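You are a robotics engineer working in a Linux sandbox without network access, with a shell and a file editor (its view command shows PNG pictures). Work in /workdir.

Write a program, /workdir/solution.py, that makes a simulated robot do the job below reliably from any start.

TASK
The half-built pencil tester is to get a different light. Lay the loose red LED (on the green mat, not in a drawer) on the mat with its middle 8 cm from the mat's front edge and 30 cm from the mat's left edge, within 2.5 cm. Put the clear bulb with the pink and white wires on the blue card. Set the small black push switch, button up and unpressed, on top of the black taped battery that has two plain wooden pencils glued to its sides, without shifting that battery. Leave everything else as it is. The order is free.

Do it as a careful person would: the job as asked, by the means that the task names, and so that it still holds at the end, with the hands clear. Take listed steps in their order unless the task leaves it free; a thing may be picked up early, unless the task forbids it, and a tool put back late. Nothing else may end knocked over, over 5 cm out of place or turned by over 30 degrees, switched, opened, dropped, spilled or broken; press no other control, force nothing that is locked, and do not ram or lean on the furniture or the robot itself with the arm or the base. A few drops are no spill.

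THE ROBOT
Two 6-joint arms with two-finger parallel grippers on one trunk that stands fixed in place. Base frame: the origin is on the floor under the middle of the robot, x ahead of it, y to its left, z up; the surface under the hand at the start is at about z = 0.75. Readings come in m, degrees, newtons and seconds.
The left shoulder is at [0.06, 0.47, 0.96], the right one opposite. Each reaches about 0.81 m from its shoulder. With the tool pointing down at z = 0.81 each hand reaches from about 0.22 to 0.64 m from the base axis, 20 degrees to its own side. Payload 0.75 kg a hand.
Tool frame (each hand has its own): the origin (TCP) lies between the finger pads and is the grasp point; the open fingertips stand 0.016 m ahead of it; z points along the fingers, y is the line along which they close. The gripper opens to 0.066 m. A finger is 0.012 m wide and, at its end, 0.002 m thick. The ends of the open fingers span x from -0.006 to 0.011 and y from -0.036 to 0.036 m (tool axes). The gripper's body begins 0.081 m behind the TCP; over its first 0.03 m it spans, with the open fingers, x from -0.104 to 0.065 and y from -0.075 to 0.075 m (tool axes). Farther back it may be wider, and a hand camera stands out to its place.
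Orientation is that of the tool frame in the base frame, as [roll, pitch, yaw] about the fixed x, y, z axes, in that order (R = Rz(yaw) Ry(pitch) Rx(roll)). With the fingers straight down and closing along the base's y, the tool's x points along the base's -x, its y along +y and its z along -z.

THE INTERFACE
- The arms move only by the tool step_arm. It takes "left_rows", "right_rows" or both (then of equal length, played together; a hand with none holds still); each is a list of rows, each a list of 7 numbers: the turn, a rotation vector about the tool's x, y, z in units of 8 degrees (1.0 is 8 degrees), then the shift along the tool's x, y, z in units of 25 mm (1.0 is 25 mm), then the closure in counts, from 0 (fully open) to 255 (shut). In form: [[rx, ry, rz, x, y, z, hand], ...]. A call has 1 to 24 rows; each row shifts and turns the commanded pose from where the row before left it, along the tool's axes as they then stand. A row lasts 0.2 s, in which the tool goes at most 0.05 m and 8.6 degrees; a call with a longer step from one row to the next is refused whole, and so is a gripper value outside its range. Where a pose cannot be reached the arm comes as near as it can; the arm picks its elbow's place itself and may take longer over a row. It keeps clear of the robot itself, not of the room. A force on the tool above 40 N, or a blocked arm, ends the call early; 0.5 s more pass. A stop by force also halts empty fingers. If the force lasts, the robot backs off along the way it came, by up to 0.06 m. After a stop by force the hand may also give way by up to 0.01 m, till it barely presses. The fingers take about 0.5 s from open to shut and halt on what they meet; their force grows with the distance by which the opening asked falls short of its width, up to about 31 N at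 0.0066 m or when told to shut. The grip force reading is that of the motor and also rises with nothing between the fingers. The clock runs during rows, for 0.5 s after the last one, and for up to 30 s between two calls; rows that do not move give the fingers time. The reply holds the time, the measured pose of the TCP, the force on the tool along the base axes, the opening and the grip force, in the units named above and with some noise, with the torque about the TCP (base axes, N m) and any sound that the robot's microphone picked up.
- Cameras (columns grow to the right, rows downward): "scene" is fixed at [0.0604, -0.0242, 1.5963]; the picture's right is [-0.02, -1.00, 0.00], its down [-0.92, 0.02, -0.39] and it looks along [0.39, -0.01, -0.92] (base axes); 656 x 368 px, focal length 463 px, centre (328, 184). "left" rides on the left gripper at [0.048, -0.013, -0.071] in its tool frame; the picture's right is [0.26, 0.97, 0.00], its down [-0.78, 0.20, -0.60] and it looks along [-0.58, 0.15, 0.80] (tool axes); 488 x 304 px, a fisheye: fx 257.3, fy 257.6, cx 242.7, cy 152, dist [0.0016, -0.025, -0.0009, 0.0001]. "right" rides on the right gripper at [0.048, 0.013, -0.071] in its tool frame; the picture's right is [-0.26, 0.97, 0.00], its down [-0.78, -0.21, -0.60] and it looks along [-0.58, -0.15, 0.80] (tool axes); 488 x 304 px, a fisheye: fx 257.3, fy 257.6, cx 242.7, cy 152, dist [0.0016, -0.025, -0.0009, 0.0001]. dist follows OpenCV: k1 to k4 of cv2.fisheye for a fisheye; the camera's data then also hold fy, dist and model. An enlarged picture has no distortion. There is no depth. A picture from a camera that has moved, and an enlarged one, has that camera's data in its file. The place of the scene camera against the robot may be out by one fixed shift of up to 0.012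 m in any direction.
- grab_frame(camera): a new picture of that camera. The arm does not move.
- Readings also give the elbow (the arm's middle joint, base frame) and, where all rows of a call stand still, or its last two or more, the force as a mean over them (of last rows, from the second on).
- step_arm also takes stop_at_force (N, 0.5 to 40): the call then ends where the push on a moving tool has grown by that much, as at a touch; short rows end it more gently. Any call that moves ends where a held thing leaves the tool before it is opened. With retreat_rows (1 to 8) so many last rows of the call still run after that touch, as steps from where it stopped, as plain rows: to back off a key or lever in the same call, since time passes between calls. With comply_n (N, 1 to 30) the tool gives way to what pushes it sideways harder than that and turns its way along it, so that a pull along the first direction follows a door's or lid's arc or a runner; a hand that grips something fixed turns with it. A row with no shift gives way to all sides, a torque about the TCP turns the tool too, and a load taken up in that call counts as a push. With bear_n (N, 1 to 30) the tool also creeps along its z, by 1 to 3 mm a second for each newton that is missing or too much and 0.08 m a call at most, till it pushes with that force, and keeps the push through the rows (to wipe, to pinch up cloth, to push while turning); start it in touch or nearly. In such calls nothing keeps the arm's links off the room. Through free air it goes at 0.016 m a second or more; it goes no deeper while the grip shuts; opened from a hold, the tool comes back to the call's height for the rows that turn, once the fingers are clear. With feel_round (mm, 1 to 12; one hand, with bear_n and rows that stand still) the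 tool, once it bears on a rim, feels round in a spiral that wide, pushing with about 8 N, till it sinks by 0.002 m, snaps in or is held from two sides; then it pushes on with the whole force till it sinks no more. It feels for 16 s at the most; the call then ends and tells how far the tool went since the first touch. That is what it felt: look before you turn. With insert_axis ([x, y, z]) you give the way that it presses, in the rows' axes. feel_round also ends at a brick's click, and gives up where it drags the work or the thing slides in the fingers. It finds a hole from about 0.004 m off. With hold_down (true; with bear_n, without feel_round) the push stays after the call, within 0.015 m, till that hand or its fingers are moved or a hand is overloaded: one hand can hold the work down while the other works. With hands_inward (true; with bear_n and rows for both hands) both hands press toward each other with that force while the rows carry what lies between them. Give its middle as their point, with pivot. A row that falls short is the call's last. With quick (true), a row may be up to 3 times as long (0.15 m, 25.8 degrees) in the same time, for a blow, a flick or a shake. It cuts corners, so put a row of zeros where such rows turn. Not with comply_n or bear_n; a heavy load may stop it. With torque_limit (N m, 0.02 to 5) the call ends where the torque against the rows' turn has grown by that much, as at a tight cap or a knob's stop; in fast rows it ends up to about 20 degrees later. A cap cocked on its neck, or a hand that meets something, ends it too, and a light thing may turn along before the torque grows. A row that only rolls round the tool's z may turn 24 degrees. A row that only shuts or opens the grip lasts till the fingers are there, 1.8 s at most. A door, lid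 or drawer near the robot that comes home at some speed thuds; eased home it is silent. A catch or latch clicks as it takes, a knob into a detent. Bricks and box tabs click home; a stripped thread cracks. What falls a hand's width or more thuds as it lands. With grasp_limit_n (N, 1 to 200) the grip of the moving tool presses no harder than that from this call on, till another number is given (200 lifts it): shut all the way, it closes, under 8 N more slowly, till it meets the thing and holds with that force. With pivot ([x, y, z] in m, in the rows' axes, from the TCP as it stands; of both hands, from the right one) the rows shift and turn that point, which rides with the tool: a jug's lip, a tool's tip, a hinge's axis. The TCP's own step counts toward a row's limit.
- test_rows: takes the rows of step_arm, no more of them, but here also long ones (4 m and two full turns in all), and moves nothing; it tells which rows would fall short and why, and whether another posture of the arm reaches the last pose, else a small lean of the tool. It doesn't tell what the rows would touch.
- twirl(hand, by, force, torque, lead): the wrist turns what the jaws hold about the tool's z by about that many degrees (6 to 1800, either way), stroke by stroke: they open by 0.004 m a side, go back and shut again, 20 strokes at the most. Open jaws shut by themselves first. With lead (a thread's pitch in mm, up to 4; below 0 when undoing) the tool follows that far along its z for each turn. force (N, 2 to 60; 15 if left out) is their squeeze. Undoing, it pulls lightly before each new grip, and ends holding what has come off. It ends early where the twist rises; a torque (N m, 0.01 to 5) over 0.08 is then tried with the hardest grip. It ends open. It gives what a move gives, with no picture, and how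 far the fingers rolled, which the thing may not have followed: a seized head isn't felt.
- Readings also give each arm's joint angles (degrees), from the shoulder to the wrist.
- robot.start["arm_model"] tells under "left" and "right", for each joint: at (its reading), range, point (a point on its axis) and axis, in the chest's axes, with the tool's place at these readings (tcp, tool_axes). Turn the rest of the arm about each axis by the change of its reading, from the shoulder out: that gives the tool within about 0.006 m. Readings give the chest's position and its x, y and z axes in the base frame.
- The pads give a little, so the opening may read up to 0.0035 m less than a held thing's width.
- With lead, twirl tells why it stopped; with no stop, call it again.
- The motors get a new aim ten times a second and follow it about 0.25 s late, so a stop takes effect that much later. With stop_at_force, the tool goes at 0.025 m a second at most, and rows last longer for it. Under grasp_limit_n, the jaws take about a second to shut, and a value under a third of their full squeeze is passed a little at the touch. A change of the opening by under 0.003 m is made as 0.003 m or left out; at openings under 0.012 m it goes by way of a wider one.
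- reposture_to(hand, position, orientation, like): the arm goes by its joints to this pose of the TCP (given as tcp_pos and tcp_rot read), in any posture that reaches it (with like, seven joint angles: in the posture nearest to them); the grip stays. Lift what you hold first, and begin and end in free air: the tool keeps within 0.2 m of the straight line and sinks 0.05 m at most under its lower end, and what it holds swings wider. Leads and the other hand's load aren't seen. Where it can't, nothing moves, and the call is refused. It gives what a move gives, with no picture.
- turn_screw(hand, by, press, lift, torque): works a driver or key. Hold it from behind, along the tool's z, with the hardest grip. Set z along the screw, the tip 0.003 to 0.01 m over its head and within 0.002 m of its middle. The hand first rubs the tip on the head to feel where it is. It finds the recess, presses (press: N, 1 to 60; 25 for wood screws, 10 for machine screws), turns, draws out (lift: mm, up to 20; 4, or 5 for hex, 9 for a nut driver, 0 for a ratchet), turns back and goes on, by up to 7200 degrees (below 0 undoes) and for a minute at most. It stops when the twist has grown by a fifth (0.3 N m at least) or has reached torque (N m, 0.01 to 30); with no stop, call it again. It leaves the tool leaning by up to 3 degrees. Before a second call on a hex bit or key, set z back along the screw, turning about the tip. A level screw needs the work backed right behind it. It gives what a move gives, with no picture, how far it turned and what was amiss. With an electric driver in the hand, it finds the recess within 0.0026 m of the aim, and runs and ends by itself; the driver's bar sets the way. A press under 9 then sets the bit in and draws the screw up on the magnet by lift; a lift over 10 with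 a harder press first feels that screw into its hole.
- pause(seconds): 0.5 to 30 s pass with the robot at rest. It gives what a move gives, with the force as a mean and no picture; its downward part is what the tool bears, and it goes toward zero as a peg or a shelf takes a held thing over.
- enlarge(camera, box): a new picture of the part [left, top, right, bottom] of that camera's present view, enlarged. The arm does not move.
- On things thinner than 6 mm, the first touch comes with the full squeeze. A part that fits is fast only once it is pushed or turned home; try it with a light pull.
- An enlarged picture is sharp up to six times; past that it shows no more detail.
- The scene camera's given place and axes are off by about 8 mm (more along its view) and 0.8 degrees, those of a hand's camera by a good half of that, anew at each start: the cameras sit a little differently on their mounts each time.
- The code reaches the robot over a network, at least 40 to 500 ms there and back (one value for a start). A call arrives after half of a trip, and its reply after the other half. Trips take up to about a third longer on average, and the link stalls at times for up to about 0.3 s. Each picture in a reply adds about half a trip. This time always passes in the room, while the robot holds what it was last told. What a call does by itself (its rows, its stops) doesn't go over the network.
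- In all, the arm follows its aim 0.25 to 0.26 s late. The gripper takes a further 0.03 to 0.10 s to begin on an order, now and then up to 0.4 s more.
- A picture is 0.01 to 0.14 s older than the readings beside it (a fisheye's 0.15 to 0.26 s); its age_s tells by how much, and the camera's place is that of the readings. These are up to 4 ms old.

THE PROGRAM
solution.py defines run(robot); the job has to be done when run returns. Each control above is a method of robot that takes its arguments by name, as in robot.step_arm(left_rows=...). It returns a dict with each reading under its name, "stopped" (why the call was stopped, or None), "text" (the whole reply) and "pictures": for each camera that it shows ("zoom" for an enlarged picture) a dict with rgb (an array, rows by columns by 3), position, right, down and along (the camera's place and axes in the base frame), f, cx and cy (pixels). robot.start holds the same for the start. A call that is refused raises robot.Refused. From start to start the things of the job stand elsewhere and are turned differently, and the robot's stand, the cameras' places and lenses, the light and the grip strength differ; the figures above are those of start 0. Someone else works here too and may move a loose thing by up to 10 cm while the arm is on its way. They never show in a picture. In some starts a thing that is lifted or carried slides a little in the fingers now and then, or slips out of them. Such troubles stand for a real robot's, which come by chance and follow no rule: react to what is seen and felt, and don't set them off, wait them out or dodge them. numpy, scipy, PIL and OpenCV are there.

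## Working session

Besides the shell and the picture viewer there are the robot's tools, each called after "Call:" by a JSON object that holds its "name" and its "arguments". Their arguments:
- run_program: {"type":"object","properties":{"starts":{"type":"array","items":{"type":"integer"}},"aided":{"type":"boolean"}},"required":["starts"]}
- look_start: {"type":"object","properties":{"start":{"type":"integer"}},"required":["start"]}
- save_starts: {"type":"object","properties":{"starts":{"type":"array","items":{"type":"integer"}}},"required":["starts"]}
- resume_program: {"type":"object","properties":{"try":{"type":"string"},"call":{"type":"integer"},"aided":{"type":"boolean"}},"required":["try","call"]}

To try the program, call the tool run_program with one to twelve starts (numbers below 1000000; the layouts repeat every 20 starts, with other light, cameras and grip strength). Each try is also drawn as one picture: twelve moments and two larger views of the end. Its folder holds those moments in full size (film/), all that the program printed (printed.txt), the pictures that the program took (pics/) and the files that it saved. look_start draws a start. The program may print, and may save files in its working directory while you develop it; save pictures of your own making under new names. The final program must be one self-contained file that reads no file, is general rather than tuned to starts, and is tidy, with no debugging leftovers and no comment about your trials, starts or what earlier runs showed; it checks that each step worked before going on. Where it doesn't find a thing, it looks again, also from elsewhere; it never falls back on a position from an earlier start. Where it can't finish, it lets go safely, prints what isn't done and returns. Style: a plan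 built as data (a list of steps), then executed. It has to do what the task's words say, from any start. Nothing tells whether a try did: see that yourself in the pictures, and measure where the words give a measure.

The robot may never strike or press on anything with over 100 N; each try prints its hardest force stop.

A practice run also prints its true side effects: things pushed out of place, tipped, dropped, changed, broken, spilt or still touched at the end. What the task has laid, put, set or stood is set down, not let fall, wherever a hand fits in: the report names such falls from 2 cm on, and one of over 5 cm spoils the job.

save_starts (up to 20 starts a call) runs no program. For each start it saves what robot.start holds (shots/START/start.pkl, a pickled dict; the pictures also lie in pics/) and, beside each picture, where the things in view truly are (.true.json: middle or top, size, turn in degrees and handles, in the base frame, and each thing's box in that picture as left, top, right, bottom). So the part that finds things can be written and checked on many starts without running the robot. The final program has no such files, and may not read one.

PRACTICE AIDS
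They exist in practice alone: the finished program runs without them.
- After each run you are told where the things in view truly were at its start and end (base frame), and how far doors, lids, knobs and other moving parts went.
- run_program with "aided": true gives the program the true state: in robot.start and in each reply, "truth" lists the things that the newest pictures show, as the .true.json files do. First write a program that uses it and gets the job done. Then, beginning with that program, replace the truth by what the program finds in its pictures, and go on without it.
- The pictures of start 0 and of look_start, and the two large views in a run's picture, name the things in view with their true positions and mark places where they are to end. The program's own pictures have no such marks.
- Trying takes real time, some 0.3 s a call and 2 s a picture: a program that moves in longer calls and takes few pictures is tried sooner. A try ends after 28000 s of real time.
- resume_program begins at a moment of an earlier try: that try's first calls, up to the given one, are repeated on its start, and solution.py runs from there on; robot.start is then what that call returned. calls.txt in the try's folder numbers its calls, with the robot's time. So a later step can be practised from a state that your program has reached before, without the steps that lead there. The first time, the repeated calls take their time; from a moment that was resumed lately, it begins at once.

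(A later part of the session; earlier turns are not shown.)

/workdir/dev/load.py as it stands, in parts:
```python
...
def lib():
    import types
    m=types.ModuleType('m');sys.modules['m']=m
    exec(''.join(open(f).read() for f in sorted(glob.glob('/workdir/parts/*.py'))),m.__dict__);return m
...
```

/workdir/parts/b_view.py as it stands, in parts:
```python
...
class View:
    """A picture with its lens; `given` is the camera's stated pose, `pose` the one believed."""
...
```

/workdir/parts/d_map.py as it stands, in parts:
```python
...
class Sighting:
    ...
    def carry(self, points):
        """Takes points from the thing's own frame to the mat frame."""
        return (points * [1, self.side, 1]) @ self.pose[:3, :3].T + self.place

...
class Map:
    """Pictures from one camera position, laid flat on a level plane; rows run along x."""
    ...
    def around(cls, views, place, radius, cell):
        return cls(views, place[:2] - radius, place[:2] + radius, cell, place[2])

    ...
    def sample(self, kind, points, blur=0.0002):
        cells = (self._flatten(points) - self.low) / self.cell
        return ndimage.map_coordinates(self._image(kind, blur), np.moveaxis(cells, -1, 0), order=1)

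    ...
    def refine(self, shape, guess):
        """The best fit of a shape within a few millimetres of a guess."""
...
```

```bash
cd /workdir && for s in 20 21 22 23 25 27; do echo == $s; grep -E "PLAN|LAND|!!|track.*(battery|card|none)" runs/007_start$s/log.txt | grep -v "advance" | cut -c1-110 | awk '/^PLAN/{printf "\n%s", $0; next} /^LAND/{printf " %s",$0; next} {printf "\n     %s",$0}' | head -14; echo; done
cat > dev/t12.py <<'E'
import sys,pickle;sys.path.insert(0,'dev')
from load import *;import cv2
L=lib();ims=[]
for run in sys.argv[2:]:
    R=pickle.load(open(run+'/recs.pkl','rb'))
    for d,name,P,side in R['tracks']:
        if name!='battery':continue
        v=L.View.__new__(L.View);v.__dict__=d;k=L.Sighting(P,side);sh=L.BATTERY
        m=L.Map.around([v],k.place,sh.radius+0.015,sh.grain/5);f=m.refine(sh,k)
        def clues(k): return [(round(float(m.sample(c,k.carry(a)).sum()/(1e-6+m.sample('seen',k.carry(a)).sum())),2),round(float(m.sample(c,k.carry(b)).sum()/(1e-6+m.sample('seen',k.carry(b)).sum())),2),round(float(m.sample('seen',k.carry(a)).mean()),2)) for c,a,b in sh.clues]
        print(run,round(f.score,2),((f.place-k.place)*1000).round(1),clues(k))
        im=v.rgb.copy();im[v.clear==0]=im[v.clear==0]//2+np.uint8([70,0,70]);ims.append(cv2.resize(im,None,fx=1.3,fy=1.3));break
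ims+=[ims[0]*0]*(-len(ims)%3)
Image.fromarray(np.vstack([np.hstack(ims[i:i+3]) for i in range(0,len(ims),3)])).save(sys.argv[1])
E
python3 dev/t12.py v/a.png runs/007_*
```

```text
== 20

PLAN wired bulb right lean -8 skew 0 open 16 spot [24.   0.   0.8] -40 blue card LAND [-0.8  2.   0.7]
       track 3 blue card [  96.4 -444.8    0. ] 90 sc 0.94 d [0. 0. 0.] 0 LAND [ 0.7 -2.3 -0.3]
PLAN red LED left lean 8 skew 0 open 16 spot [  66.8 -296.5    0. ] 165 None LAND [0.4 1.7 0.7] LAND [ 2.9 -1.5  0.1]
PLAN push switch right lean -23 skew 0 open 24 spot [ 8.  -3.5 18. ] 10 battery LAND [-0.3 -0.4 -0.4]
       track 12 battery none LAND [ 0.9 -1.  -0.4]
PLAN push switch right lean -30 skew 0 open 24 spot [ 8.  -3.5 18. ] 10 battery LAND [ 1.7 -0.3 -0.3]
       track 16 battery none LAND [ 1.6  0.2 -0.7]
PLAN push switch right lean -30 skew 0 open 24 spot [ 8.  -3.5 18. ] 10 battery LAND [ 1.4 -1.  -0.3]
       track 20 battery none LAND [ 1.3 -0.6 -0.4]
PLAN push switch right lean -30 skew 0 open 24 spot [ 8.  -3.5 18. ] 10 battery LAND [ 1.4 -0.4 -0.3]
       track 24 battery none LAND [ 2.9 -0.5 -0.5]
== 21

PLAN wired bulb left lean -30 skew 0 open 16 spot [22.6  8.2  0.8] -20 blue card LAND [1.  0.  0.8]
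       track 3 blue card [  96.3 -445.3    0. ] 90 sc 0.98 d [-0.5  0.   0. ] 0 LAND [ 2.4 -1.7  0.2]
PLAN red LED left lean 0 skew 0 open 16 spot [  80.  -313.7    0. ] -90 None LAND [ 0.4 -0.8  0.5] LAND [ 1.8 -1.1 -0.1]
PLAN push switch left lean -30 skew 0 open 24 spot [ 8.  -3.5 18. ] -170 battery
       track 9 push switch none
PLAN push switch right lean 0 skew 0 open 24 spot [ 120. -300.    0.] 120 None LAND [ 0.4 -0.8 -0.2] LAND [ 0.5 -0.7 -0.4]
PLAN push switch left lean 0 skew 0 open 24 spot [ 8.  -3.5 18. ] -170 battery LAND [ 1.2 -0.3 -0.8]
       track 17 battery [ 208.  -230.5    0. ] -170 sc 0.60 d [5.5 2.5 0. ] -179 LAND [ 2.3 -0.9 -0.1]
PLAN push switch left lean 0 skew 0 open 24 spot [ 8.  -3.5 18. ] -170 battery LAND [ 1.5 -0.9 -0.8]
       track 21 battery [ 208.7 -230.5    0. ] -170 sc 0.62 d [6.1 2.5 0. ] -180 LAND [ 0.8  0.  -0.3]
== 22

PLAN wired bulb right lean -8 skew 0 open 16 spot [-24.    0.    0.8] 140 blue card LAND [ 1.  -0.7  1. ]
       track 3 blue card [  96.9 -444.8    0. ] 90 sc 0.95 d [0.5 0.  0. ] 0 LAND [ 2.7  2.  -0.1]
PLAN red LED left lean 8 skew 0 open 16 spot [  66.8 -296.5    0. ] 165 None LAND [-0.9  0.5  1.5] LAND [-1.6  4.4  0.2]
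PLAN push switch right lean -23 skew 0 open 24 spot [ 8.  -3.5 18. ] 10 battery LAND [ 0.5  0.4 -0. ]
       track 12 battery none LAND [ 0.7  0.1 -0.1]
PLAN push switch right lean -30 skew 0 open 24 spot [ 8.  -3.5 18. ] 10 battery LAND [ 0.7 -0.   0. ]
       track 16 battery none LAND [0.7 0.3 0.3]
PLAN push switch right lean -30 skew 0 open 24 spot [ 8.  -3.5 18. ] 10 battery LAND [0.9 0.6 0.1]
       track 20 battery none LAND [ 0.1 -0.9  0.2]
PLAN push switch right lean -23 skew 0 open 24 spot [ 8.  -3.5 18. ] 10 battery LAND [-0.3 -1.4 -0.2]
       track 24 battery none LAND [0.7 0.7 0.2]
== 23

PLAN wired bulb right lean -8 skew 0 open 16 spot [-24.    0.    0.8] 140 blue card LAND [ 0.5 -1.4  0.9]
       track 3 blue card [  96.9 -444.5    0. ] 90 sc 0.96 d [0.5 0.7 0. ] 0 LAND [-0.4 -0.8 -0.5]
PLAN red LED left lean -8 skew 0 open 16 spot [  80.  -313.7    0. ] -90 None LAND [-0.1 -0.6  0.8] LAND [ 2.2  1.3 -0.3]
PLAN push switch right lean -30 skew 0 open 24 spot [ 8.  -3.5 18. ] 20 battery LAND [ 1.5 -1.  -0.2]
     !! move Trouble('the right arm cannot reach there') LAND [ 1.2 -0.6  0. ]
PLAN push switch right lean -30 skew 0 open 24 spot [ 8.  -3.5 18. ] 20 battery LAND [ 1.3 -0.3 -0.2]
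     !! move Trouble('the right arm cannot reach there') LAND [-0.1 -1.4 -0.6]
PLAN push switch right lean -30 skew 0 open 24 spot [ 8.  -3.5 18. ] 20 battery LAND [ 1.1  0.  -0.2]
     !! move Trouble('the right arm cannot reach there') LAND [ 0.9  1.  -0.4]
PLAN push switch right lean -30 skew 0 open 24 spot [ 8.  -3.5 18. ] 20 battery LAND [-0.   0.1 -0.2]
     !! move Trouble('the right arm cannot reach there') LAND [ 0.6 -1.6 -0.5]
== 25

PLAN wired bulb left lean -8 skew 0 open 16 spot [24.   0.   0.8] -40 blue card LAND [-0.5 -0.6  0.9]
       track 3 blue card [  96.4 -445.7    0. ] 90 sc 0.94 d [ 0.  -0.5  0. ] 0 LAND [-2.4  1.5  0.2]
PLAN red LED left lean 0 skew 0 open 16 spot [  80.  -313.7    0. ] -90 None LAND [0.2 0.1 0.5] LAND [-2.2 -0.  -0. ]
PLAN push switch left lean -23 skew 12 open 26 spot [ 8.  -3.5 18. ] -170 battery
     !! move Trouble('the left arm cannot reach there')
     !! land Trouble('the left arm cannot reach there')
PLAN push switch left lean -23 skew 12 open 26 spot [ 8.  -3.5 18. ] -170 battery LAND [-0.2  1.4 -0.9]
       track 15 battery none
     !! move Trouble('the left arm cannot reach there')
PLAN push switch left lean -23 skew 0 open 24 spot [ 8.  -3.5 18. ] -170 battery LAND [-1.3  1.5 -0.4]
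       track 19 battery none LAND [-1.1  0.3  0.7]
PLAN push switch left lean -23 skew 0 open 24 spot [ 8.  -3.5 18. ] -170 battery LAND [-0.6  1.8  0.5]
       track 23 battery none LAND [-1.7  2.8  0.4]
== 27

PLAN wired bulb left lean -23 skew 0 open 16 spot [ 120. -340.    0.] 135 None LAND [-1.2  0.6  1. ] LAND [-0.8  0.1  0.2]
PLAN wired bulb right lean 0 skew 0 open 16 spot [24.   0.   0.8] -40 blue card LAND [-1.3 -1.   0.9]
       track 7 blue card [  96.4 -444.8    0. ] 90 sc 0.95 d [0.  0.5 0. ] 0 LAND [-1.6 -0.8 -0.2]
PLAN red LED left lean -8 skew 0 open 16 spot [  80.  -313.7    0. ] -90 None LAND [-0.7  0.7  1. ] LAND [-1.3 -1.1  0.2]
PLAN push switch right lean -16 skew 0 open 24 spot [ 120. -300.    0.] 0 None
       track 13 push switch none
PLAN push switch right lean -8 skew 0 open 24 spot [ 120. -320.    0.] 75 None LAND [-0.2  1.1 -0.2] LAND [-2.4 -0.6 -0.2]
PLAN push switch left lean -16 skew 0 open 24 spot [ 8.  -3.5 18. ] 180 battery LAND [-1.2  0.2 -0.3]
       track 21 battery none LAND [-0.1 -3.9  1.7]
PLAN push switch left lean -16 skew 0 open 24 spot [ 8.  -3.5 18. ] 180 battery LAND [-0.1 -0.9 -0.3]
       track 25 battery none LAND [-1.8 -3.5  2.2]
runs/007_start20 0.24 [7.3 1.  0. ] [(0.6, 0.0, 0.35), (0.97, 0.94, 0.69), (0.96, 0.88, 0.97)]
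runs/007_start21 0.53 [0.6 1.6 0. ] [(0.64, 0.19, 0.41), (0.89, 0.48, 0.9), (0.97, 0.0, 0.88)]
runs/007_start22 0.25 [0. 2. 0.] [(0.53, 0.07, 0.3), (0.99, 0.99, 0.66), (0.97, 0.24, 0.93)]
runs/007_start25 0.29 [6.8 1.4 0. ] [(0.67, 0.02, 0.41), (0.85, 0.73, 0.86), (0.93, 0.72, 0.94)]
runs/007_start27 0.4 [1.  1.4 0. ] [(0.66, 0.02, 0.37), (0.95, 0.67, 0.84), (0.99, 0.0, 0.85)]
```

View /workdir/v/a.png

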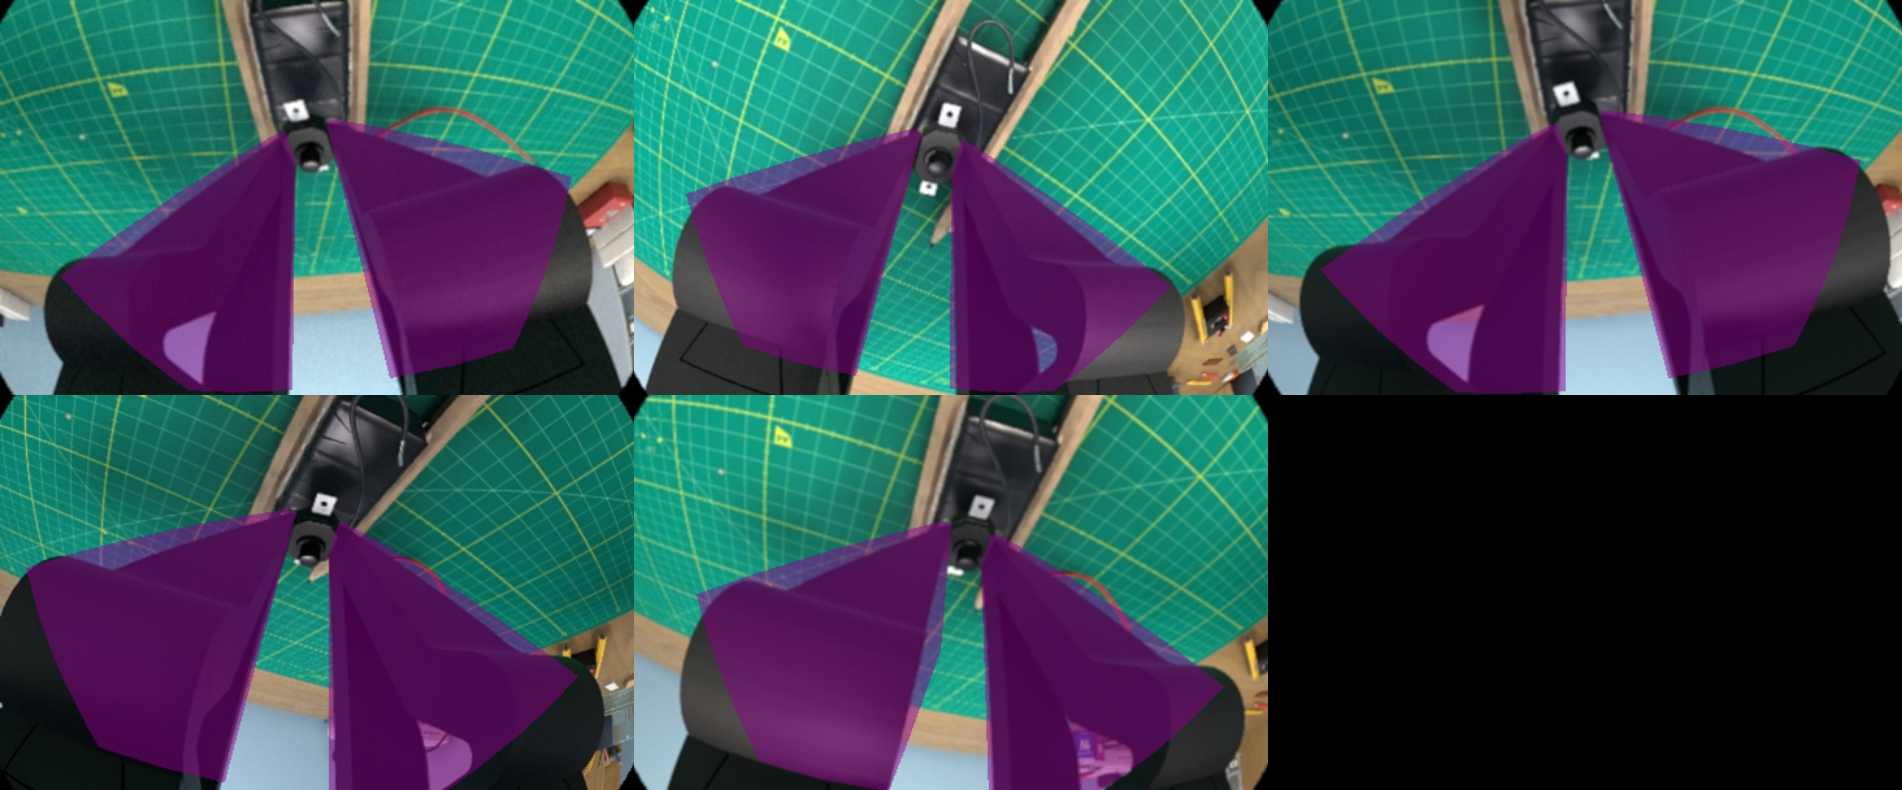

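```bash
cd /workdir && grep -m1 -B9 '!! move' runs/007_start23/log.txt | cut -c1-140; echo; grep -m1 -B14 '!! move' runs/007_start25/log.txt | cut -c1-140; for s in 21 27; do echo; grep -m1 -B7 -A8 'track.*push switch none' runs/007_start$s/log.txt | cut -c1-140; done
```

```text
125s move r 1 to [ 261.6 -359.3   13.7] -110 miss [ 0.4 -0.3 -0.2] 0.3deg op 23.2
  track 11 push switch [ 260.7 -362.5    0. ] 68 sc 0.64 d [0.3 0.  0. ] -3
126s move r 1 to [ 262.  -359.3    2.7] -112 miss [ 1.  -0.7  1.4] 0.2deg op 23.6
LAND [ 1.5 -1.  -0.2]
open 0 -> 0.0122 11.9
130s move r 1 to [ 261.5 -358.    16. ] -113 miss [-1.1 -1.  -1. ] 0.5deg op 12.2
  look [ 0.  -1.2 -0.9] [-0.1  0.1  0. ]
133s move r 11 to [ 243.7 -294.6   19. ] -131 miss [ 0.4 -0.2  1.1] 0.3deg op 12.2
  look [ 1.6 -2.1  0.4] [-0.3 -0.3 -0.6]
!! move Trouble('the right arm cannot reach there')

  look [-1.4  1.8  0.8] [-0.1 -0.1 -0. ]
  track 9 push switch [ 236.7 -373.8    0. ] 64 sc 0.78 d [0.3 0.  0. ] 0
149s move l 1 to [ 236.1 -376.1   25.2] 76 miss [ 1.3 -0.2  2.6] 0.6deg op 26.4
  look [-1.5  1.4  0.7] [-0.1 -0.1  0. ]
  track 10 push switch [ 236.5 -373.6    0. ] 64 sc 0.73 d [-0.2  0.2  0. ] 0
151s move l 1 to [ 235.9 -375.9   13.2] 76 miss [-0.9 -0.  -1. ] 0.2deg op 26.4
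  look [-1.8  1.2  0.4] [-0.1 -0.1 -0. ]
  track 11 push switch [ 236.7 -373.6    0. ] 64 sc 0.67 d [0.2 0.  0. ] 0
154s move l 1 to [ 236.1 -375.9    2.2] 76 miss [-0.5  0.3 -0.4] 0.2deg op 26.4
  look [-1.4  1.8  0.8] [-0.2 -0.1  0.1]
155s move l 1 to [ 234.1 -373.8   12.6] 76 miss [-1.6  2.1 -1.6] 0.3deg op 26.4
157s move l 1 to [ 237.5 -377.4    2.2] 76 miss [-0.8  1.9 -0.4] 0.2deg op 26.4
  look [-1.7  1.6  0.6] [-0.2 -0.1  0. ]
159s move l 1 to [ 234.9 -374.    12.4] 76 miss [-0.4 -0.6 -1. ] 0.2deg op 26.4
!! move Trouble('the left arm cannot reach there')

  find red LED [  82.7 -313.8    0. ] -87 sc 0.84 1
  find push switch [ 239.2 -361.4    0. ] 122 sc 0.79 1
  find battery [ 202.5 -232.9    0. ] 9 sc 0.69 1
PLAN push switch left lean -30 skew 0 open 24 spot [ 8.  -3.5 18. ] -170 battery
open 0.0235 -> 0.0237 0.1
  look [-1.4 -2.9 -1. ] [0.3 0.7 0.8]
163s move l 1 to [ 241.  -364.4   39.7] 122 miss [-0.6  0.7 -1. ] 0.2deg op 23.7
  track 9 push switch none
!! advance Trouble('the push switch is no longer where it was')
survey 3
  find wired bulb [  91.5 -424.6    0. ] 70 sc 0.61 1
  find blue card [  97. -445.    0.] 90 sc 0.98 1
  find red LED [  82.7 -313.8    0. ] -87 sc 0.84 1
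  find push switch [ 241.9 -425.6    0. ] 123 sc 0.80 1
  find battery [ 202.5 -232.9    0. ] 9 sc 0.69 1
PLAN push switch right lean 0 skew 0 open 24 spot [ 120. -300.    0.] 120 None

  find blue card [  96.9 -442.9    0. ] 90 sc 0.94 1
  find red LED [  81.4 -311.3    0. ] -89 sc 0.82 1
  find push switch [ 239.2 -368.8    0. ] 31 sc 0.67 1
  find battery [ 206.7 -231.     0. ] 9 sc 0.73 1
PLAN push switch right lean -16 skew 0 open 24 spot [ 120. -300.    0.] 0 None
open 0.0235 -> 0.0234 0.0
159s move r 1 to [ 239.8 -368.5   38.6] -149 miss [0.6 0.3 0.5] 0.3deg op 23.4
  track 13 push switch none
!! advance Trouble('the push switch is no longer where it was')
survey 4
  find wired bulb [  95.  -421.3    0. ] 49 sc 0.77 1
  find blue card [  96.9 -442.9    0. ] 90 sc 0.94 1
  find red LED [  81.2 -311.3    0. ] -89 sc 0.82 1
  find push switch [ 181.7 -352.1    0. ] 26 sc 0.79 1
  find battery [ 206.7 -231.     0. ] 9 sc 0.73 1
PLAN push switch right lean -8 skew 0 open 24 spot [ 120. -320.    0.] 75 None
```

View /workdir/runs/007_start21/tracks.jpg

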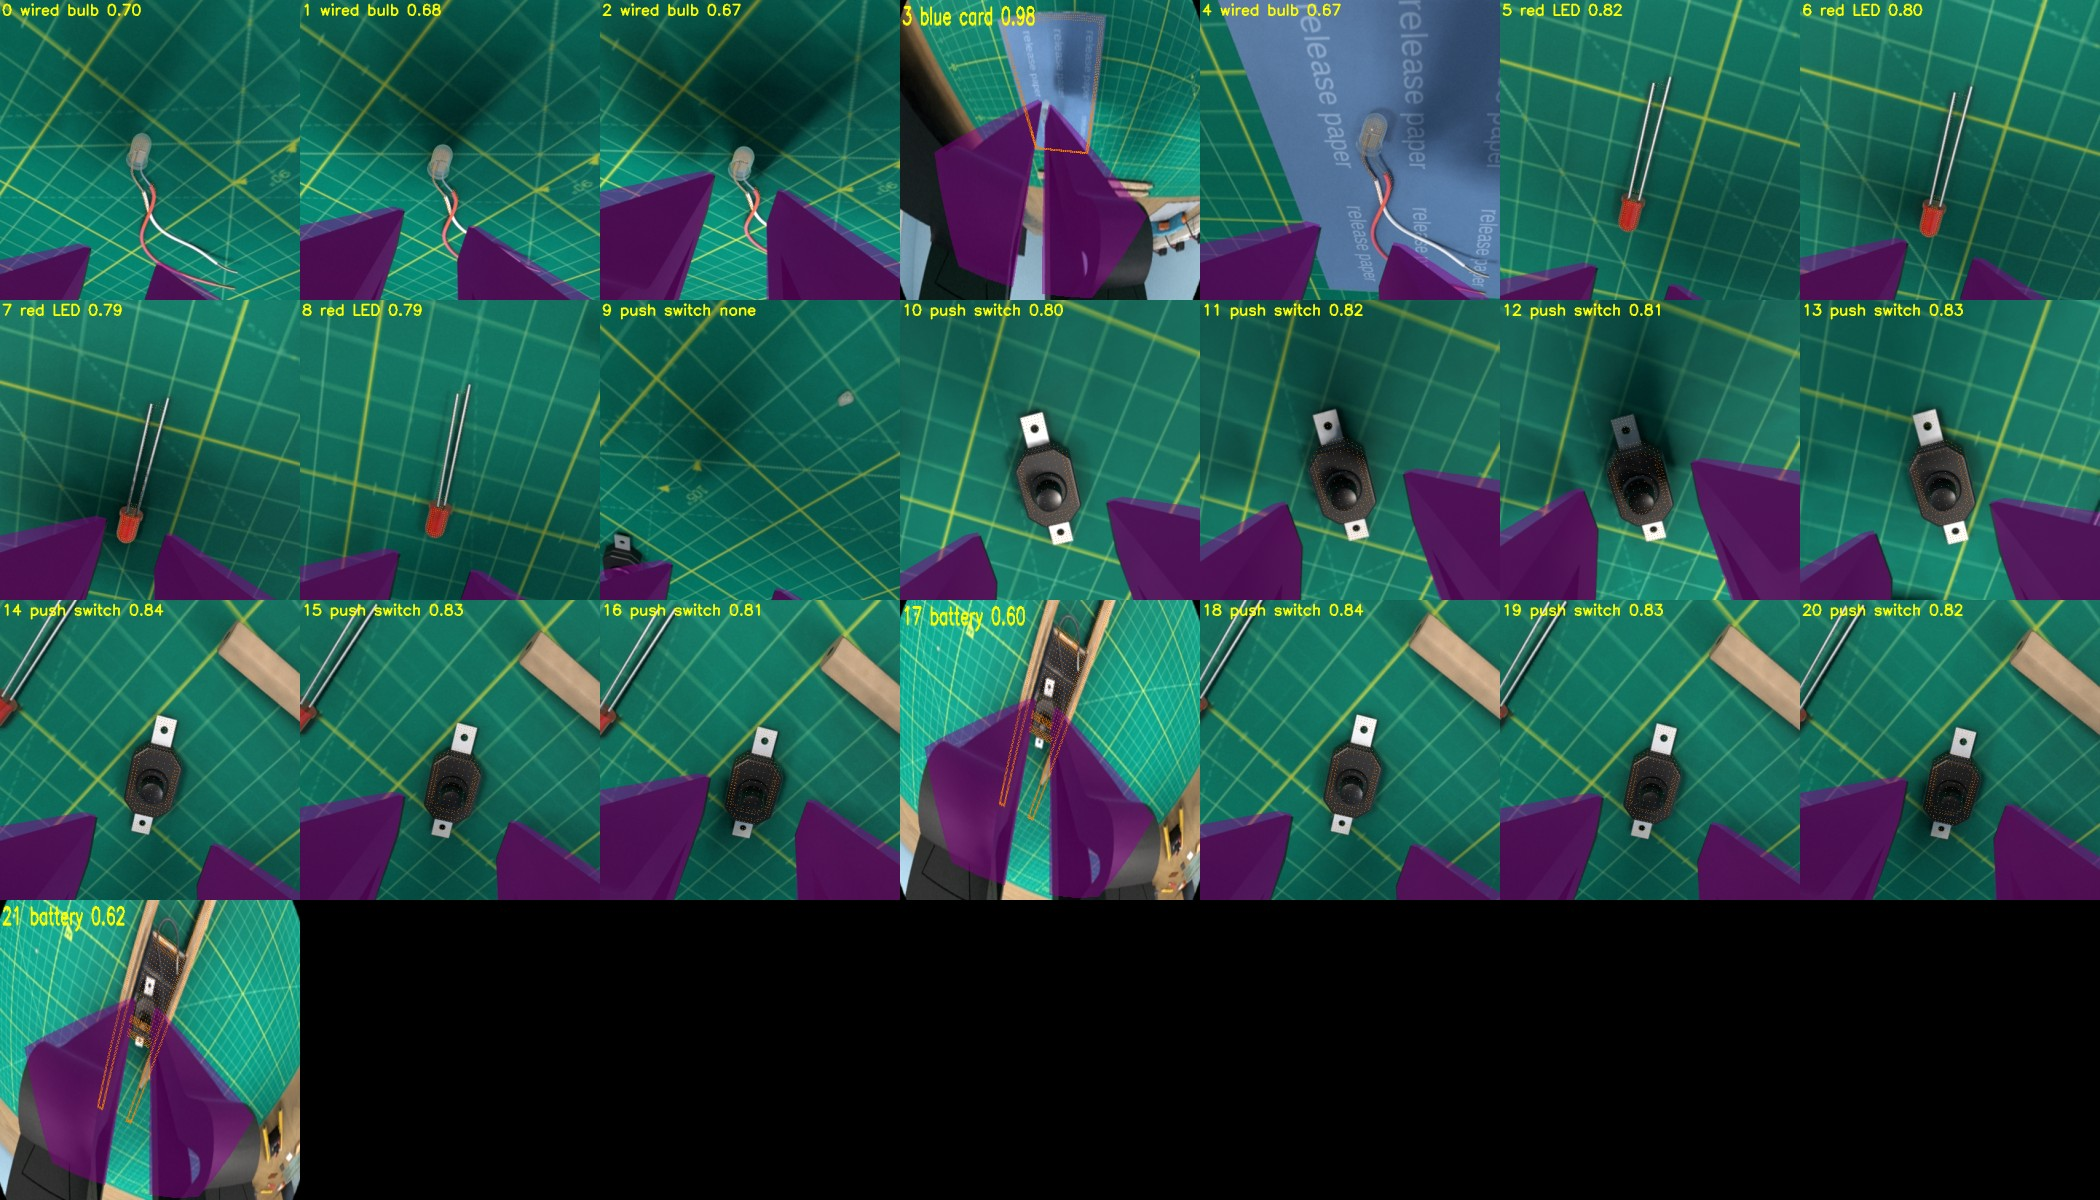

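```bash
cd /workdir && sed -n 150,156p runs/007_start25/calls.txt | cut -c1-200; grep -E "^  look" runs/007_start25/log.txt | awk '{printf "%s | ",$0} NR%4==0{print ""}' | sed 's/  look //g' | head -20; cat runs/007_start25/pics/$(ls runs/007_start25/pics | grep left.json | sed -n 20p)
```

```text
150 168.9 s step_arm
151 171.4 s reposture_to
152 171.6 s grab_frame
153 174.3 s step_arm
154 174.6 s grab_frame
155 174.9 s enlarge
156 176.7 s step_arm
[ 4.9 -5.4 -0.5] [1.1 0.7 1.9] | [ 3.5 -8.2  4.2] [ 3.  3. -2.] | [-1.6  0.3  0.4] [-0.1 -0.1 -0.1] | [-1.6  0.4  0.7] [-0.1 -0.1  0. ] | 
[-1.5  0.2  0.8] [-0.1 -0.1 -0.1] | [-0.9  1.6  0.5] [ 0.2 -0.1 -0. ] | [-0.7  1.8 -0.2] [ 0.2 -0.1 -0. ] | [-1.   1.6  0.2] [ 0.1 -0.1 -0. ] | 
[-0.9  1.5 -0. ] [ 0.1 -0.2 -0.1] | [-1.6  1.7  0.6] [-0.2 -0.  -0. ] | [-1.9  1.6  0.6] [-0.2 -0.  -0. ] | [-1.6  0.7  0.4] [-0.2  0.   0. ] | 
[-5.1 -2.   3.5] [-1.3  0.1  0.1] | [-1.7  0.6  0.7] [-0. -0. -0.] | [-1.4  0.6  0.3] [-0.1 -0.  -0. ] | [-1.7  0.8  0.3] [-0.1 -0.  -0. ] | 
[-1.8  0.6  0.5] [-0.1  0.   0. ] | [-1.7  0.5  0.2] [-0.1 -0.1 -0.1] | [-0.5  2.1  0.6] [ 0.3 -0.2 -0.1] | [-0.5  1.7 -0.1] [ 0.1 -0.2 -0. ] | 
[-0.6  1.7 -0.2] [ 0.1 -0.2 -0. ] | [-1.8  0.6  0.4] [-0.1 -0.1  0. ] | [-1.8  1.   0.5] [-0.1  0.  -0. ] | [-1.7  0.   0.4] [-0.1 -0.  -0. ] | 
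[-2.3 -1.2  0.4] [-0.5  0.9 -0.6] | [-1.4  1.8  0.8] [-0.1 -0.1 -0. ] | [-1.5  1.4  0.7] [-0.1 -0.1  0. ] | [-1.8  1.2  0.4] [-0.1 -0.1 -0. ] | 
[-1.4  1.8  0.8] [-0.2 -0.1  0.1] | [-1.7  1.6  0.6] [-0.2 -0.1  0. ] | [-1.5  1.1  0.5] [-0.3 -0.   0. ] | [-1.5  1.7  0.6] [-0.  -0.1  0. ] | 
[-1.9  1.7  1. ] [-0.2 -0.   0. ] | [-1.5  1.4  0.7] [-0.1 -0.   0.1] | [-2.   1.5  0.5] [-0.1 -0.   0. ] | [-1.8  1.5  0.8] [-0.2 -0.  -0.1] | 
[-1.8  1.3  0.6] [-0.1 -0.  -0.1] | [-1.2  1.1  0.1] [-0.4 -0.2  0.2] | [-1.5  1.5  0.7] [-0.1 -0.4  0.2] | [-1.   1.4  1.5] [ 0.1 -0.5  0.4] | 
[-0.9  0.5  1.7] [ 0.2 -0.5  0.1] | [-1.8 -0.8 -0.1] [-0.2  0.5 -0.3] | [-1.5  0.   1.2] [ 0.   0.3 -0.3] | [-1.6  1.   0.7] [-0.1 -0.1 -0. ] | 
[-1.6  0.3  0.5] [-0.2 -0.2 -0. ] | [-1.7  1.1  0.5] [-0.1 -0.1  0.1] | [-1.8  1.3  0.4] [-0.2 -0.1 -0. ] | [-1.8  1.1  0.6] [-0. -0. -0.] | 
[-2.   1.   0.2] [-0.1 -0.   0. ] | [-1.5  1.3 -0.1] [-0.2 -0.4  0.2] | [-1.   1.1  1.3] [ 0.1 -0.6  0.4] | [-1.2  0.5  1.6] [ 0.2 -0.4  0.2] | 
[-1.8 -0.2  1.1] [-0.   0.2 -0.2] | [-1.9  1.   0.7] [-0.1 -0.  -0.1] | [-2.   0.8  0.6] [-0.1 -0.1 -0. ] | [-1.5  0.8  0.3] [-0.1 -0.2  0.1] | 
[-1.2  0.6  0.8] [-0.1 -0.1  0. ] | [-1.7  1.1  0.8] [-0.1 -0.1  0.1] | [-1.4  0.9  0.7] [-0.  -0.1  0.1] | [-1.6  0.9  0.6] [-0.1 -0.1  0.1] | 
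[-1.7  0.7  0.5] [-0.1 -0.1  0. ] | [-1.5  1.5  0.3] [-0.2 -0.3  0.2] | [-0.7  1.7  0.9] [ 0.1 -0.6  0.3] | [-1.   0.3  1.7] [ 0.3 -0.4  0.1] | 
[-1.5 -0.8  0.1] [-0.1  0.5 -0.4] | [-1.9 -0.3  0.9] [-0.   0.2 -0.3] | [-1.7  1.3  0.8] [-0.1 -0.1  0. ] | [-1.9  1.1  0.8] [-0.1 -0.1  0.1] | 
{"position": [0.3977, 0.3916, 0.8621], "right": [0.9739, 0.2261, 0.0213], "down": [0.1666, -0.7753, 0.6093], "along": [0.1543, -0.5898, -0.7926], "f": 257.3, "cx": 242.7, "cy": 152.0, "fy": 257.6, "dist": [0.0016, -0.025, -0.0009, 0.0001], "model": "fisheye", "age_s": 0.213}
```

```bash
cd /workdir; ls; ls parts dev runs; wc parts/*.py; cat parts/a_head.py parts/b_view.py
```

```text
dev
parts
pics
runs
shots
solution.py
start0
v
dev:
base.py
collect.py
debug.py
draw.py
fine.py
fine2.py
fr2.py
fric.py
fz.py
geo.py
kin.py
load.py
mont.py
t1.py
t10.py
t11.py
t12.py
t2.py
t3.py
t4.py
t5.py
t6.py
t7.py
t8.py
t9.py
tab.py
tiles.pkl

parts:
a_head.py
b_view.py
c_arm.py
d_map.py
e_plan.py
f_run.py

runs:
002_start0
003_start1
003_start2
004_start1
004_start5
005_start10
005_start15
005_start17
005_start3
005_start4
005_start6
005_start8
005_start9
006_start4
007_start20
007_start21
007_start22
007_start23
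007_start25
007_start27
   89   390  2817 parts/a_head.py
  180  1097  9213 parts/b_view.py
  336  1915 17000 parts/c_arm.py
  225  1405 11403 parts/d_map.py
  136   779  6694 parts/e_plan.py
  214   903  8794 parts/f_run.py
 1180  6489 55921 total
"""Moves the LED, the wired bulb and the push switch of the pencil tester to their places.

All planning is done in the mat frame: its origin is the mat's front left corner, x runs to the
back, y to the left and z up. The grid printed on the mat tells where each camera truly is, so
the fingertips are steered by what the hand cameras see rather than by the motors' readings.
"""
from dataclasses import dataclass
from itertools import product

import cv2
import numpy as np
from scipy import ndimage
from scipy.spatial.transform import Rotation

MAT_DEPTH, MAT_WIDTH, MAT_THICKNESS = 0.45, 0.60, 0.003
GRID_ORIGIN = np.array([0.01, -0.01])   # where the bold lines start, mat frame
GRID_PITCH = 0.05
WORK_AREA = (-0.03, -0.62), (0.45, 0.05)
TABLE_Z = 0.753                         # first guess of the mat's top, base frame

TIP = np.array([0.0033, 0.0, 0.016])    # middle between the fingertips' edges, tool frame
TIP_HALF_WIDTH = 0.00485
FULL_OPENING = 0.066
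FINGERS_DOWN = np.diag([-1.0, 1.0, -1.0])

GRIP_FORCE = 14
CARRY_CLEARANCE = 0.012
RELEASE_ROOM = 0.009                    # how much wider than a part the fingers open to let it go


class Trouble(Exception):
    """A step did not work out."""


# ---------------------------------------------------------------- geometry

def pose(rotation=None, position=(0.0, 0.0, 0.0)):
    matrix = np.eye(4)
    if rotation is not None:
        matrix[:3, :3] = rotation
    matrix[:3, 3] = position
    return matrix


def turn(vector):
    return Rotation.from_rotvec(vector).as_matrix()


def turn_between(first, second):
    """Rotation vector, in the outer frame, that takes one pose's axes to another's."""
    return Rotation.from_matrix(second[:3, :3] @ first[:3, :3].T).as_rotvec()


def heading(vectors):
    return np.arctan2(vectors[..., 1], vectors[..., 0])


def placed(poses, points):
    """Points of a frame, in the outer frame, for one pose of it or many."""
    return points @ np.swapaxes(poses[..., :3, :3], -1, -2) + poses[..., None, :3, 3]


def wrap(angle, period=2 * np.pi):
    return (angle + period / 2) % period - period / 2


def unit(vectors):
    return vectors / np.maximum(np.linalg.norm(vectors, axis=-1, keepdims=True), 1e-12)


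def lattice(*axes):
    return np.stack(np.meshgrid(*axes, indexing="ij"), -1).reshape(-1, len(axes))


def lifted(matrix, height):
    return pose(position=(0, 0, height)) @ matrix


def hit_plane(camera, rays, height=0.0):
    """Where rays (camera axes) from a camera pose meet a level plane."""
    ways = rays @ camera[:3, :3].T
    return camera[:3, 3] + ways * (height - camera[2, 3]) / np.minimum(ways[..., 2:], -1e-3)


def on_mat(points, margin=0.0):
    x, y = points[..., 0], points[..., 1]
    return (x > margin) & (x < MAT_DEPTH - margin) & (y < -margin) & (y > margin - MAT_WIDTH)


# ---------------------------------------------------------------- cameras and the mat's grid

class View:
    """A picture with its lens; `given` is the camera's stated pose, `pose` the one believed."""

    def __init__(self, picture):
        self.rgb = picture["rgb"]
        self.focal = np.array([picture["f"], picture.get("fy", picture["f"])])
        self.centre = np.array([picture["cx"], picture["cy"]]) - 0.5
        self.fisheye = picture["dist"] if picture.get("model") == "fisheye" else None
        axes = np.column_stack([picture["right"], picture["down"], picture["along"]])
        self.given = pose(Rotation.from_matrix(axes).as_matrix(), picture["position"])
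        self.pose = self.given
        self.size = np.array(self.rgb.shape[1::-1])
        self.clear = np.full(self.rgb.shape[:2], 255, np.uint8)

    def _bend(self, angle):
        return angle * np.polyval([*self.fisheye[::-1], 1.0], angle ** 2)

    def pixels(self, points):
        local = (np.asarray(points, float) - self.pose[:3, 3]) @ self.pose[:3, :3]
        across, along = local[..., :2], local[..., 2:]
        if self.fisheye is None:
            return self.centre + self.focal * across / np.maximum(along, 1e-4)
        angle = np.arctan2(np.linalg.norm(across, axis=-1, keepdims=True), along)
        return self.centre + self.focal * unit(across) * self._bend(np.minimum(angle, 1.5))

    def rays(self, pixels):
        across = (np.asarray(pixels, float) - self.centre) / self.focal
        if self.fisheye is None:
            return unit(np.concatenate([across, np.ones_like(across[..., :1])], -1))
        angles = np.linspace(0, 1.5, 600)
        radius = np.linalg.norm(across, axis=-1, keepdims=True)
        angle = np.interp(radius, self._bend(angles), angles)
        return np.concatenate([unit(across) * np.sin(angle), np.cos(angle)], -1)


def is_green(rgb):
    red, green, blue = np.moveaxis(rgb.astype(np.float32), -1, 0)
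    return (green > 1.45 * red) & (green > blue) & (green > 35)


def line_rays(view):
    """Rays to points on the bold yellow lines, and to one pixel along and across from each."""
    rgb = view.rgb.astype(np.float32)
    light = cv2.GaussianBlur(rgb.max(2), (0, 0), 4) + 10
    yellow = (np.minimum(rgb[..., 0], rgb[..., 1]) - rgb[..., 2]) / light
    du, dv, duu, duv, dvv = (ndimage.gaussian_filter(yellow, 1.3, order=order)
                             for order in ((0, 1), (1, 0), (0, 2), (1, 1), (2, 0)))
    mean, spread = (duu + dvv) / 2, np.hypot((duu - dvv) / 2, duv)
    ridge = spread - mean
    angle = 0.5 * np.arctan2(2 * duv, duu - dvv)
    along = np.stack([np.cos(angle), np.sin(angle)], -1)
    across = np.stack([-along[..., 1], along[..., 0]], -1)
    offset = (du * across[..., 0] + dv * across[..., 1]) / np.maximum(ridge, 1e-6)
    found = ((ridge > 0.028) & (np.abs(mean + spread) < 0.25 * ridge) & (np.abs(offset) < 0.55)
             & is_green(cv2.medianBlur(view.rgb, 15)))
    found[:3] = found[-3:] = found[:, :3] = found[:, -3:] = False
    points = np.argwhere(found)[:, ::-1] + across[found] * offset[found][:, None]
    return view.rays(np.stack([points, points + along[found], points + across[found]]))


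def _sort_lines(camera, rays):
    """Per line point: its place, the axis that its line fixes, a pixel's size, and if usable."""
    point, along, across = hit_plane(camera, rays)
    run = np.abs(along - point)
    axis, each = (run[:, 0] > run[:, 1]).astype(int), np.arange(len(point))
    pixel = np.abs(across - point)[each, axis] + 1e-6
    usable = (run[each, axis] < 0.35 * run[each, 1 - axis]) & (pixel < 0.003)
    return point, axis, pixel, usable & (rays[0] @ camera[2, :3] < -0.25)


def search_grid(camera, rays, tilt, rise):
    """The camera pose, within a tilt and a rise of a guess, in which the lines fall into step."""
    rays = rays[:, ::max(1, rays.shape[1] // 400)]
    _, axis, pixel, usable = _sort_lines(camera, rays)
    usable &= pixel < 0.0016
    turns = turn(lattice(*[np.linspace(-tilt, tilt, 13)] * 3))
    ways = np.einsum("kij,nj->kni", turns, rays[0, usable] @ camera[:3, :3].T)
    slopes = ways[..., :2] / -np.minimum(ways[..., 2:], -1e-3)
    best, best_score = camera, 0.0
    for height in camera[2, 3] + np.linspace(-rise, rise, 11):
        places = camera[:2, 3] - GRID_ORIGIN + slopes * height
        waves = np.stack([np.exp(2j * np.pi / GRID_PITCH * places[:, axis[usable] == k, k]).sum(1)
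                          for k in (0, 1)], 1)
        scores = np.abs(waves).sum(1)
        k = scores.argmax()
        if scores[k] > best_score:
            place = camera[:2, 3] - np.angle(waves[k]) * GRID_PITCH / (2 * np.pi)
            best, best_score = pose(turns[k] @ camera[:3, :3], [*place, height]), scores[k]
    return best


def fit_grid(camera, rays):
    """Refines a camera pose on the grid lines; None where they do not pin it down."""
    if rays.shape[1] < 200:
        return None
    each = np.arange(rays.shape[1])
    for reach in (0.008, 0.005, 0.003, 0.0015, 0, 0, 0):
        point, axis, pixel, usable = _sort_lines(camera, rays)
        miss = wrap((point[:, :2] - GRID_ORIGIN)[each, axis], GRID_PITCH) / pixel
        arm = point - camera[:3, 3]
        by_shift = np.zeros_like(point)
        by_shift[each, axis] = 1
        by_shift[:, 2] = -arm[each, axis] / np.minimum(arm[:, 2], -1e-3)
        slope = np.hstack([by_shift, np.cross(arm, by_shift)]) / pixel[:, None]
        weight = usable / (1 + (miss / np.maximum(reach / pixel, 0.8)) ** 2) ** 2
        normal = slope.T @ (slope * weight[:, None]) + np.diag([2500.0] * 3 + [100.0] * 3)
        step = -np.linalg.solve(normal, slope.T @ (weight * miss))
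        camera = pose(turn(step[3:]) @ camera[:3, :3], camera[:3, 3] + step[:3])
    agree = usable & (np.abs(miss) < 1)
    doubt = np.sqrt(np.diag(np.linalg.inv(normal))[:3]).max()
    share = min(agree[axis == k].sum() / max(40, usable[axis == k].sum()) for k in (0, 1))
    return camera if share > 0.45 and doubt < 0.0008 else None


def anchor_on_edges(view, camera):
    """Shifts a pose that fits the grid by whole squares till the mat's outline fits as well."""
    rgb = cv2.medianBlur(view.rgb, 5)[::3, ::3].astype(np.float32)
    pixels = np.stack(np.meshgrid(*(np.arange(0, n, 3) for n in view.size)), -1)
    points = hit_plane(camera, view.rays(pixels))[..., :2]
    green = points[is_green(rgb)]
    wood = points[(rgb[..., 0] > 1.1 * rgb[..., 1]) & (rgb[..., 1] > 1.1 * rgb[..., 2])
                  & (rgb[..., 0] > 50)]
    shifts = GRID_PITCH * lattice(*[np.arange(-6, 7)] * 2)
    scores = [on_mat(green + shift).sum() - on_mat(wood + shift).sum()
              - 100 * np.linalg.norm(shift) for shift in shifts]
    return pose(position=[*shifts[np.argmax(scores)], 0]) @ camera


class SceneCamera:
    """The fixed camera. It finds the mat and takes sharp pictures of parts of it."""

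    def __init__(self, robot):
        self.robot = robot
        self.whole = View(robot.grab_frame(camera="scene")["pictures"]["scene"])
        green = ndimage.binary_opening(is_green(cv2.medianBlur(self.whole.rgb, 5)), np.ones((5, 5)))
        labels, count = ndimage.label(green)
        if count == 0:
            raise Trouble("the mat is not in view")
        mat = np.argwhere(labels == np.bincount(labels[green]).argmax())[:, ::-1]
        self.first_tiles = self._tiles(mat)
        rays = np.concatenate([line_rays(tile) for tile in self.first_tiles], 1)
        point, along, _ = hit_plane(self.whole.given, rays, TABLE_Z)
        yaw = np.angle(np.exp(4j * heading(along - point)).sum()) / 4
        middle = hit_plane(self.whole.given, self.whole.rays(mat.mean(0)), TABLE_Z)
        guess = (pose(position=[MAT_DEPTH / 2, -MAT_WIDTH / 2, 0]) @ pose(turn([0, 0, -yaw]))
                 @ pose(position=-middle) @ self.whole.given)
        camera = fit_grid(search_grid(guess, rays, np.radians(2), 0.035), rays)
        if camera is None:
            raise Trouble("the mat's grid cannot be made out")
        camera = anchor_on_edges(self.whole, camera)
        for view in [self.whole, *self.first_tiles]:
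            view.pose = camera
        level = turn([0, 0, turn_between(self.whole.given, camera)[2]])
        shift = camera[:3, 3] - level @ self.whole.given[:3, 3]
        self.base = pose(level, [*shift[:2], -TABLE_Z])

    def _enlarge(self, corner, size):
        corner = np.clip(corner, 0, self.whole.size - size)
        box = [int(value) for value in (*corner, *(corner + size))]
        view = View(self.robot.enlarge(camera="scene", box=box)["pictures"]["zoom"])
        view.pose = self.whole.pose
        return view

    def _tiles(self, pixels):
        """Enlarged pictures that between them hold all these pixels."""
        size = self.whole.size // 4
        pixels = pixels[((pixels >= 0) & (pixels < self.whole.size)).all(1)]
        if len(pixels) == 0:
            return []
        low = pixels.min(0)
        cells = np.unique((pixels - low) // (size - 6), axis=0)
        return [self._enlarge(low + cell * (size - 6) - 3, size) for cell in cells]

    def survey(self):
        points = lattice(*np.linspace(*WORK_AREA, 60).T, [0])
        return self._tiles(self.whole.pixels(points))
```

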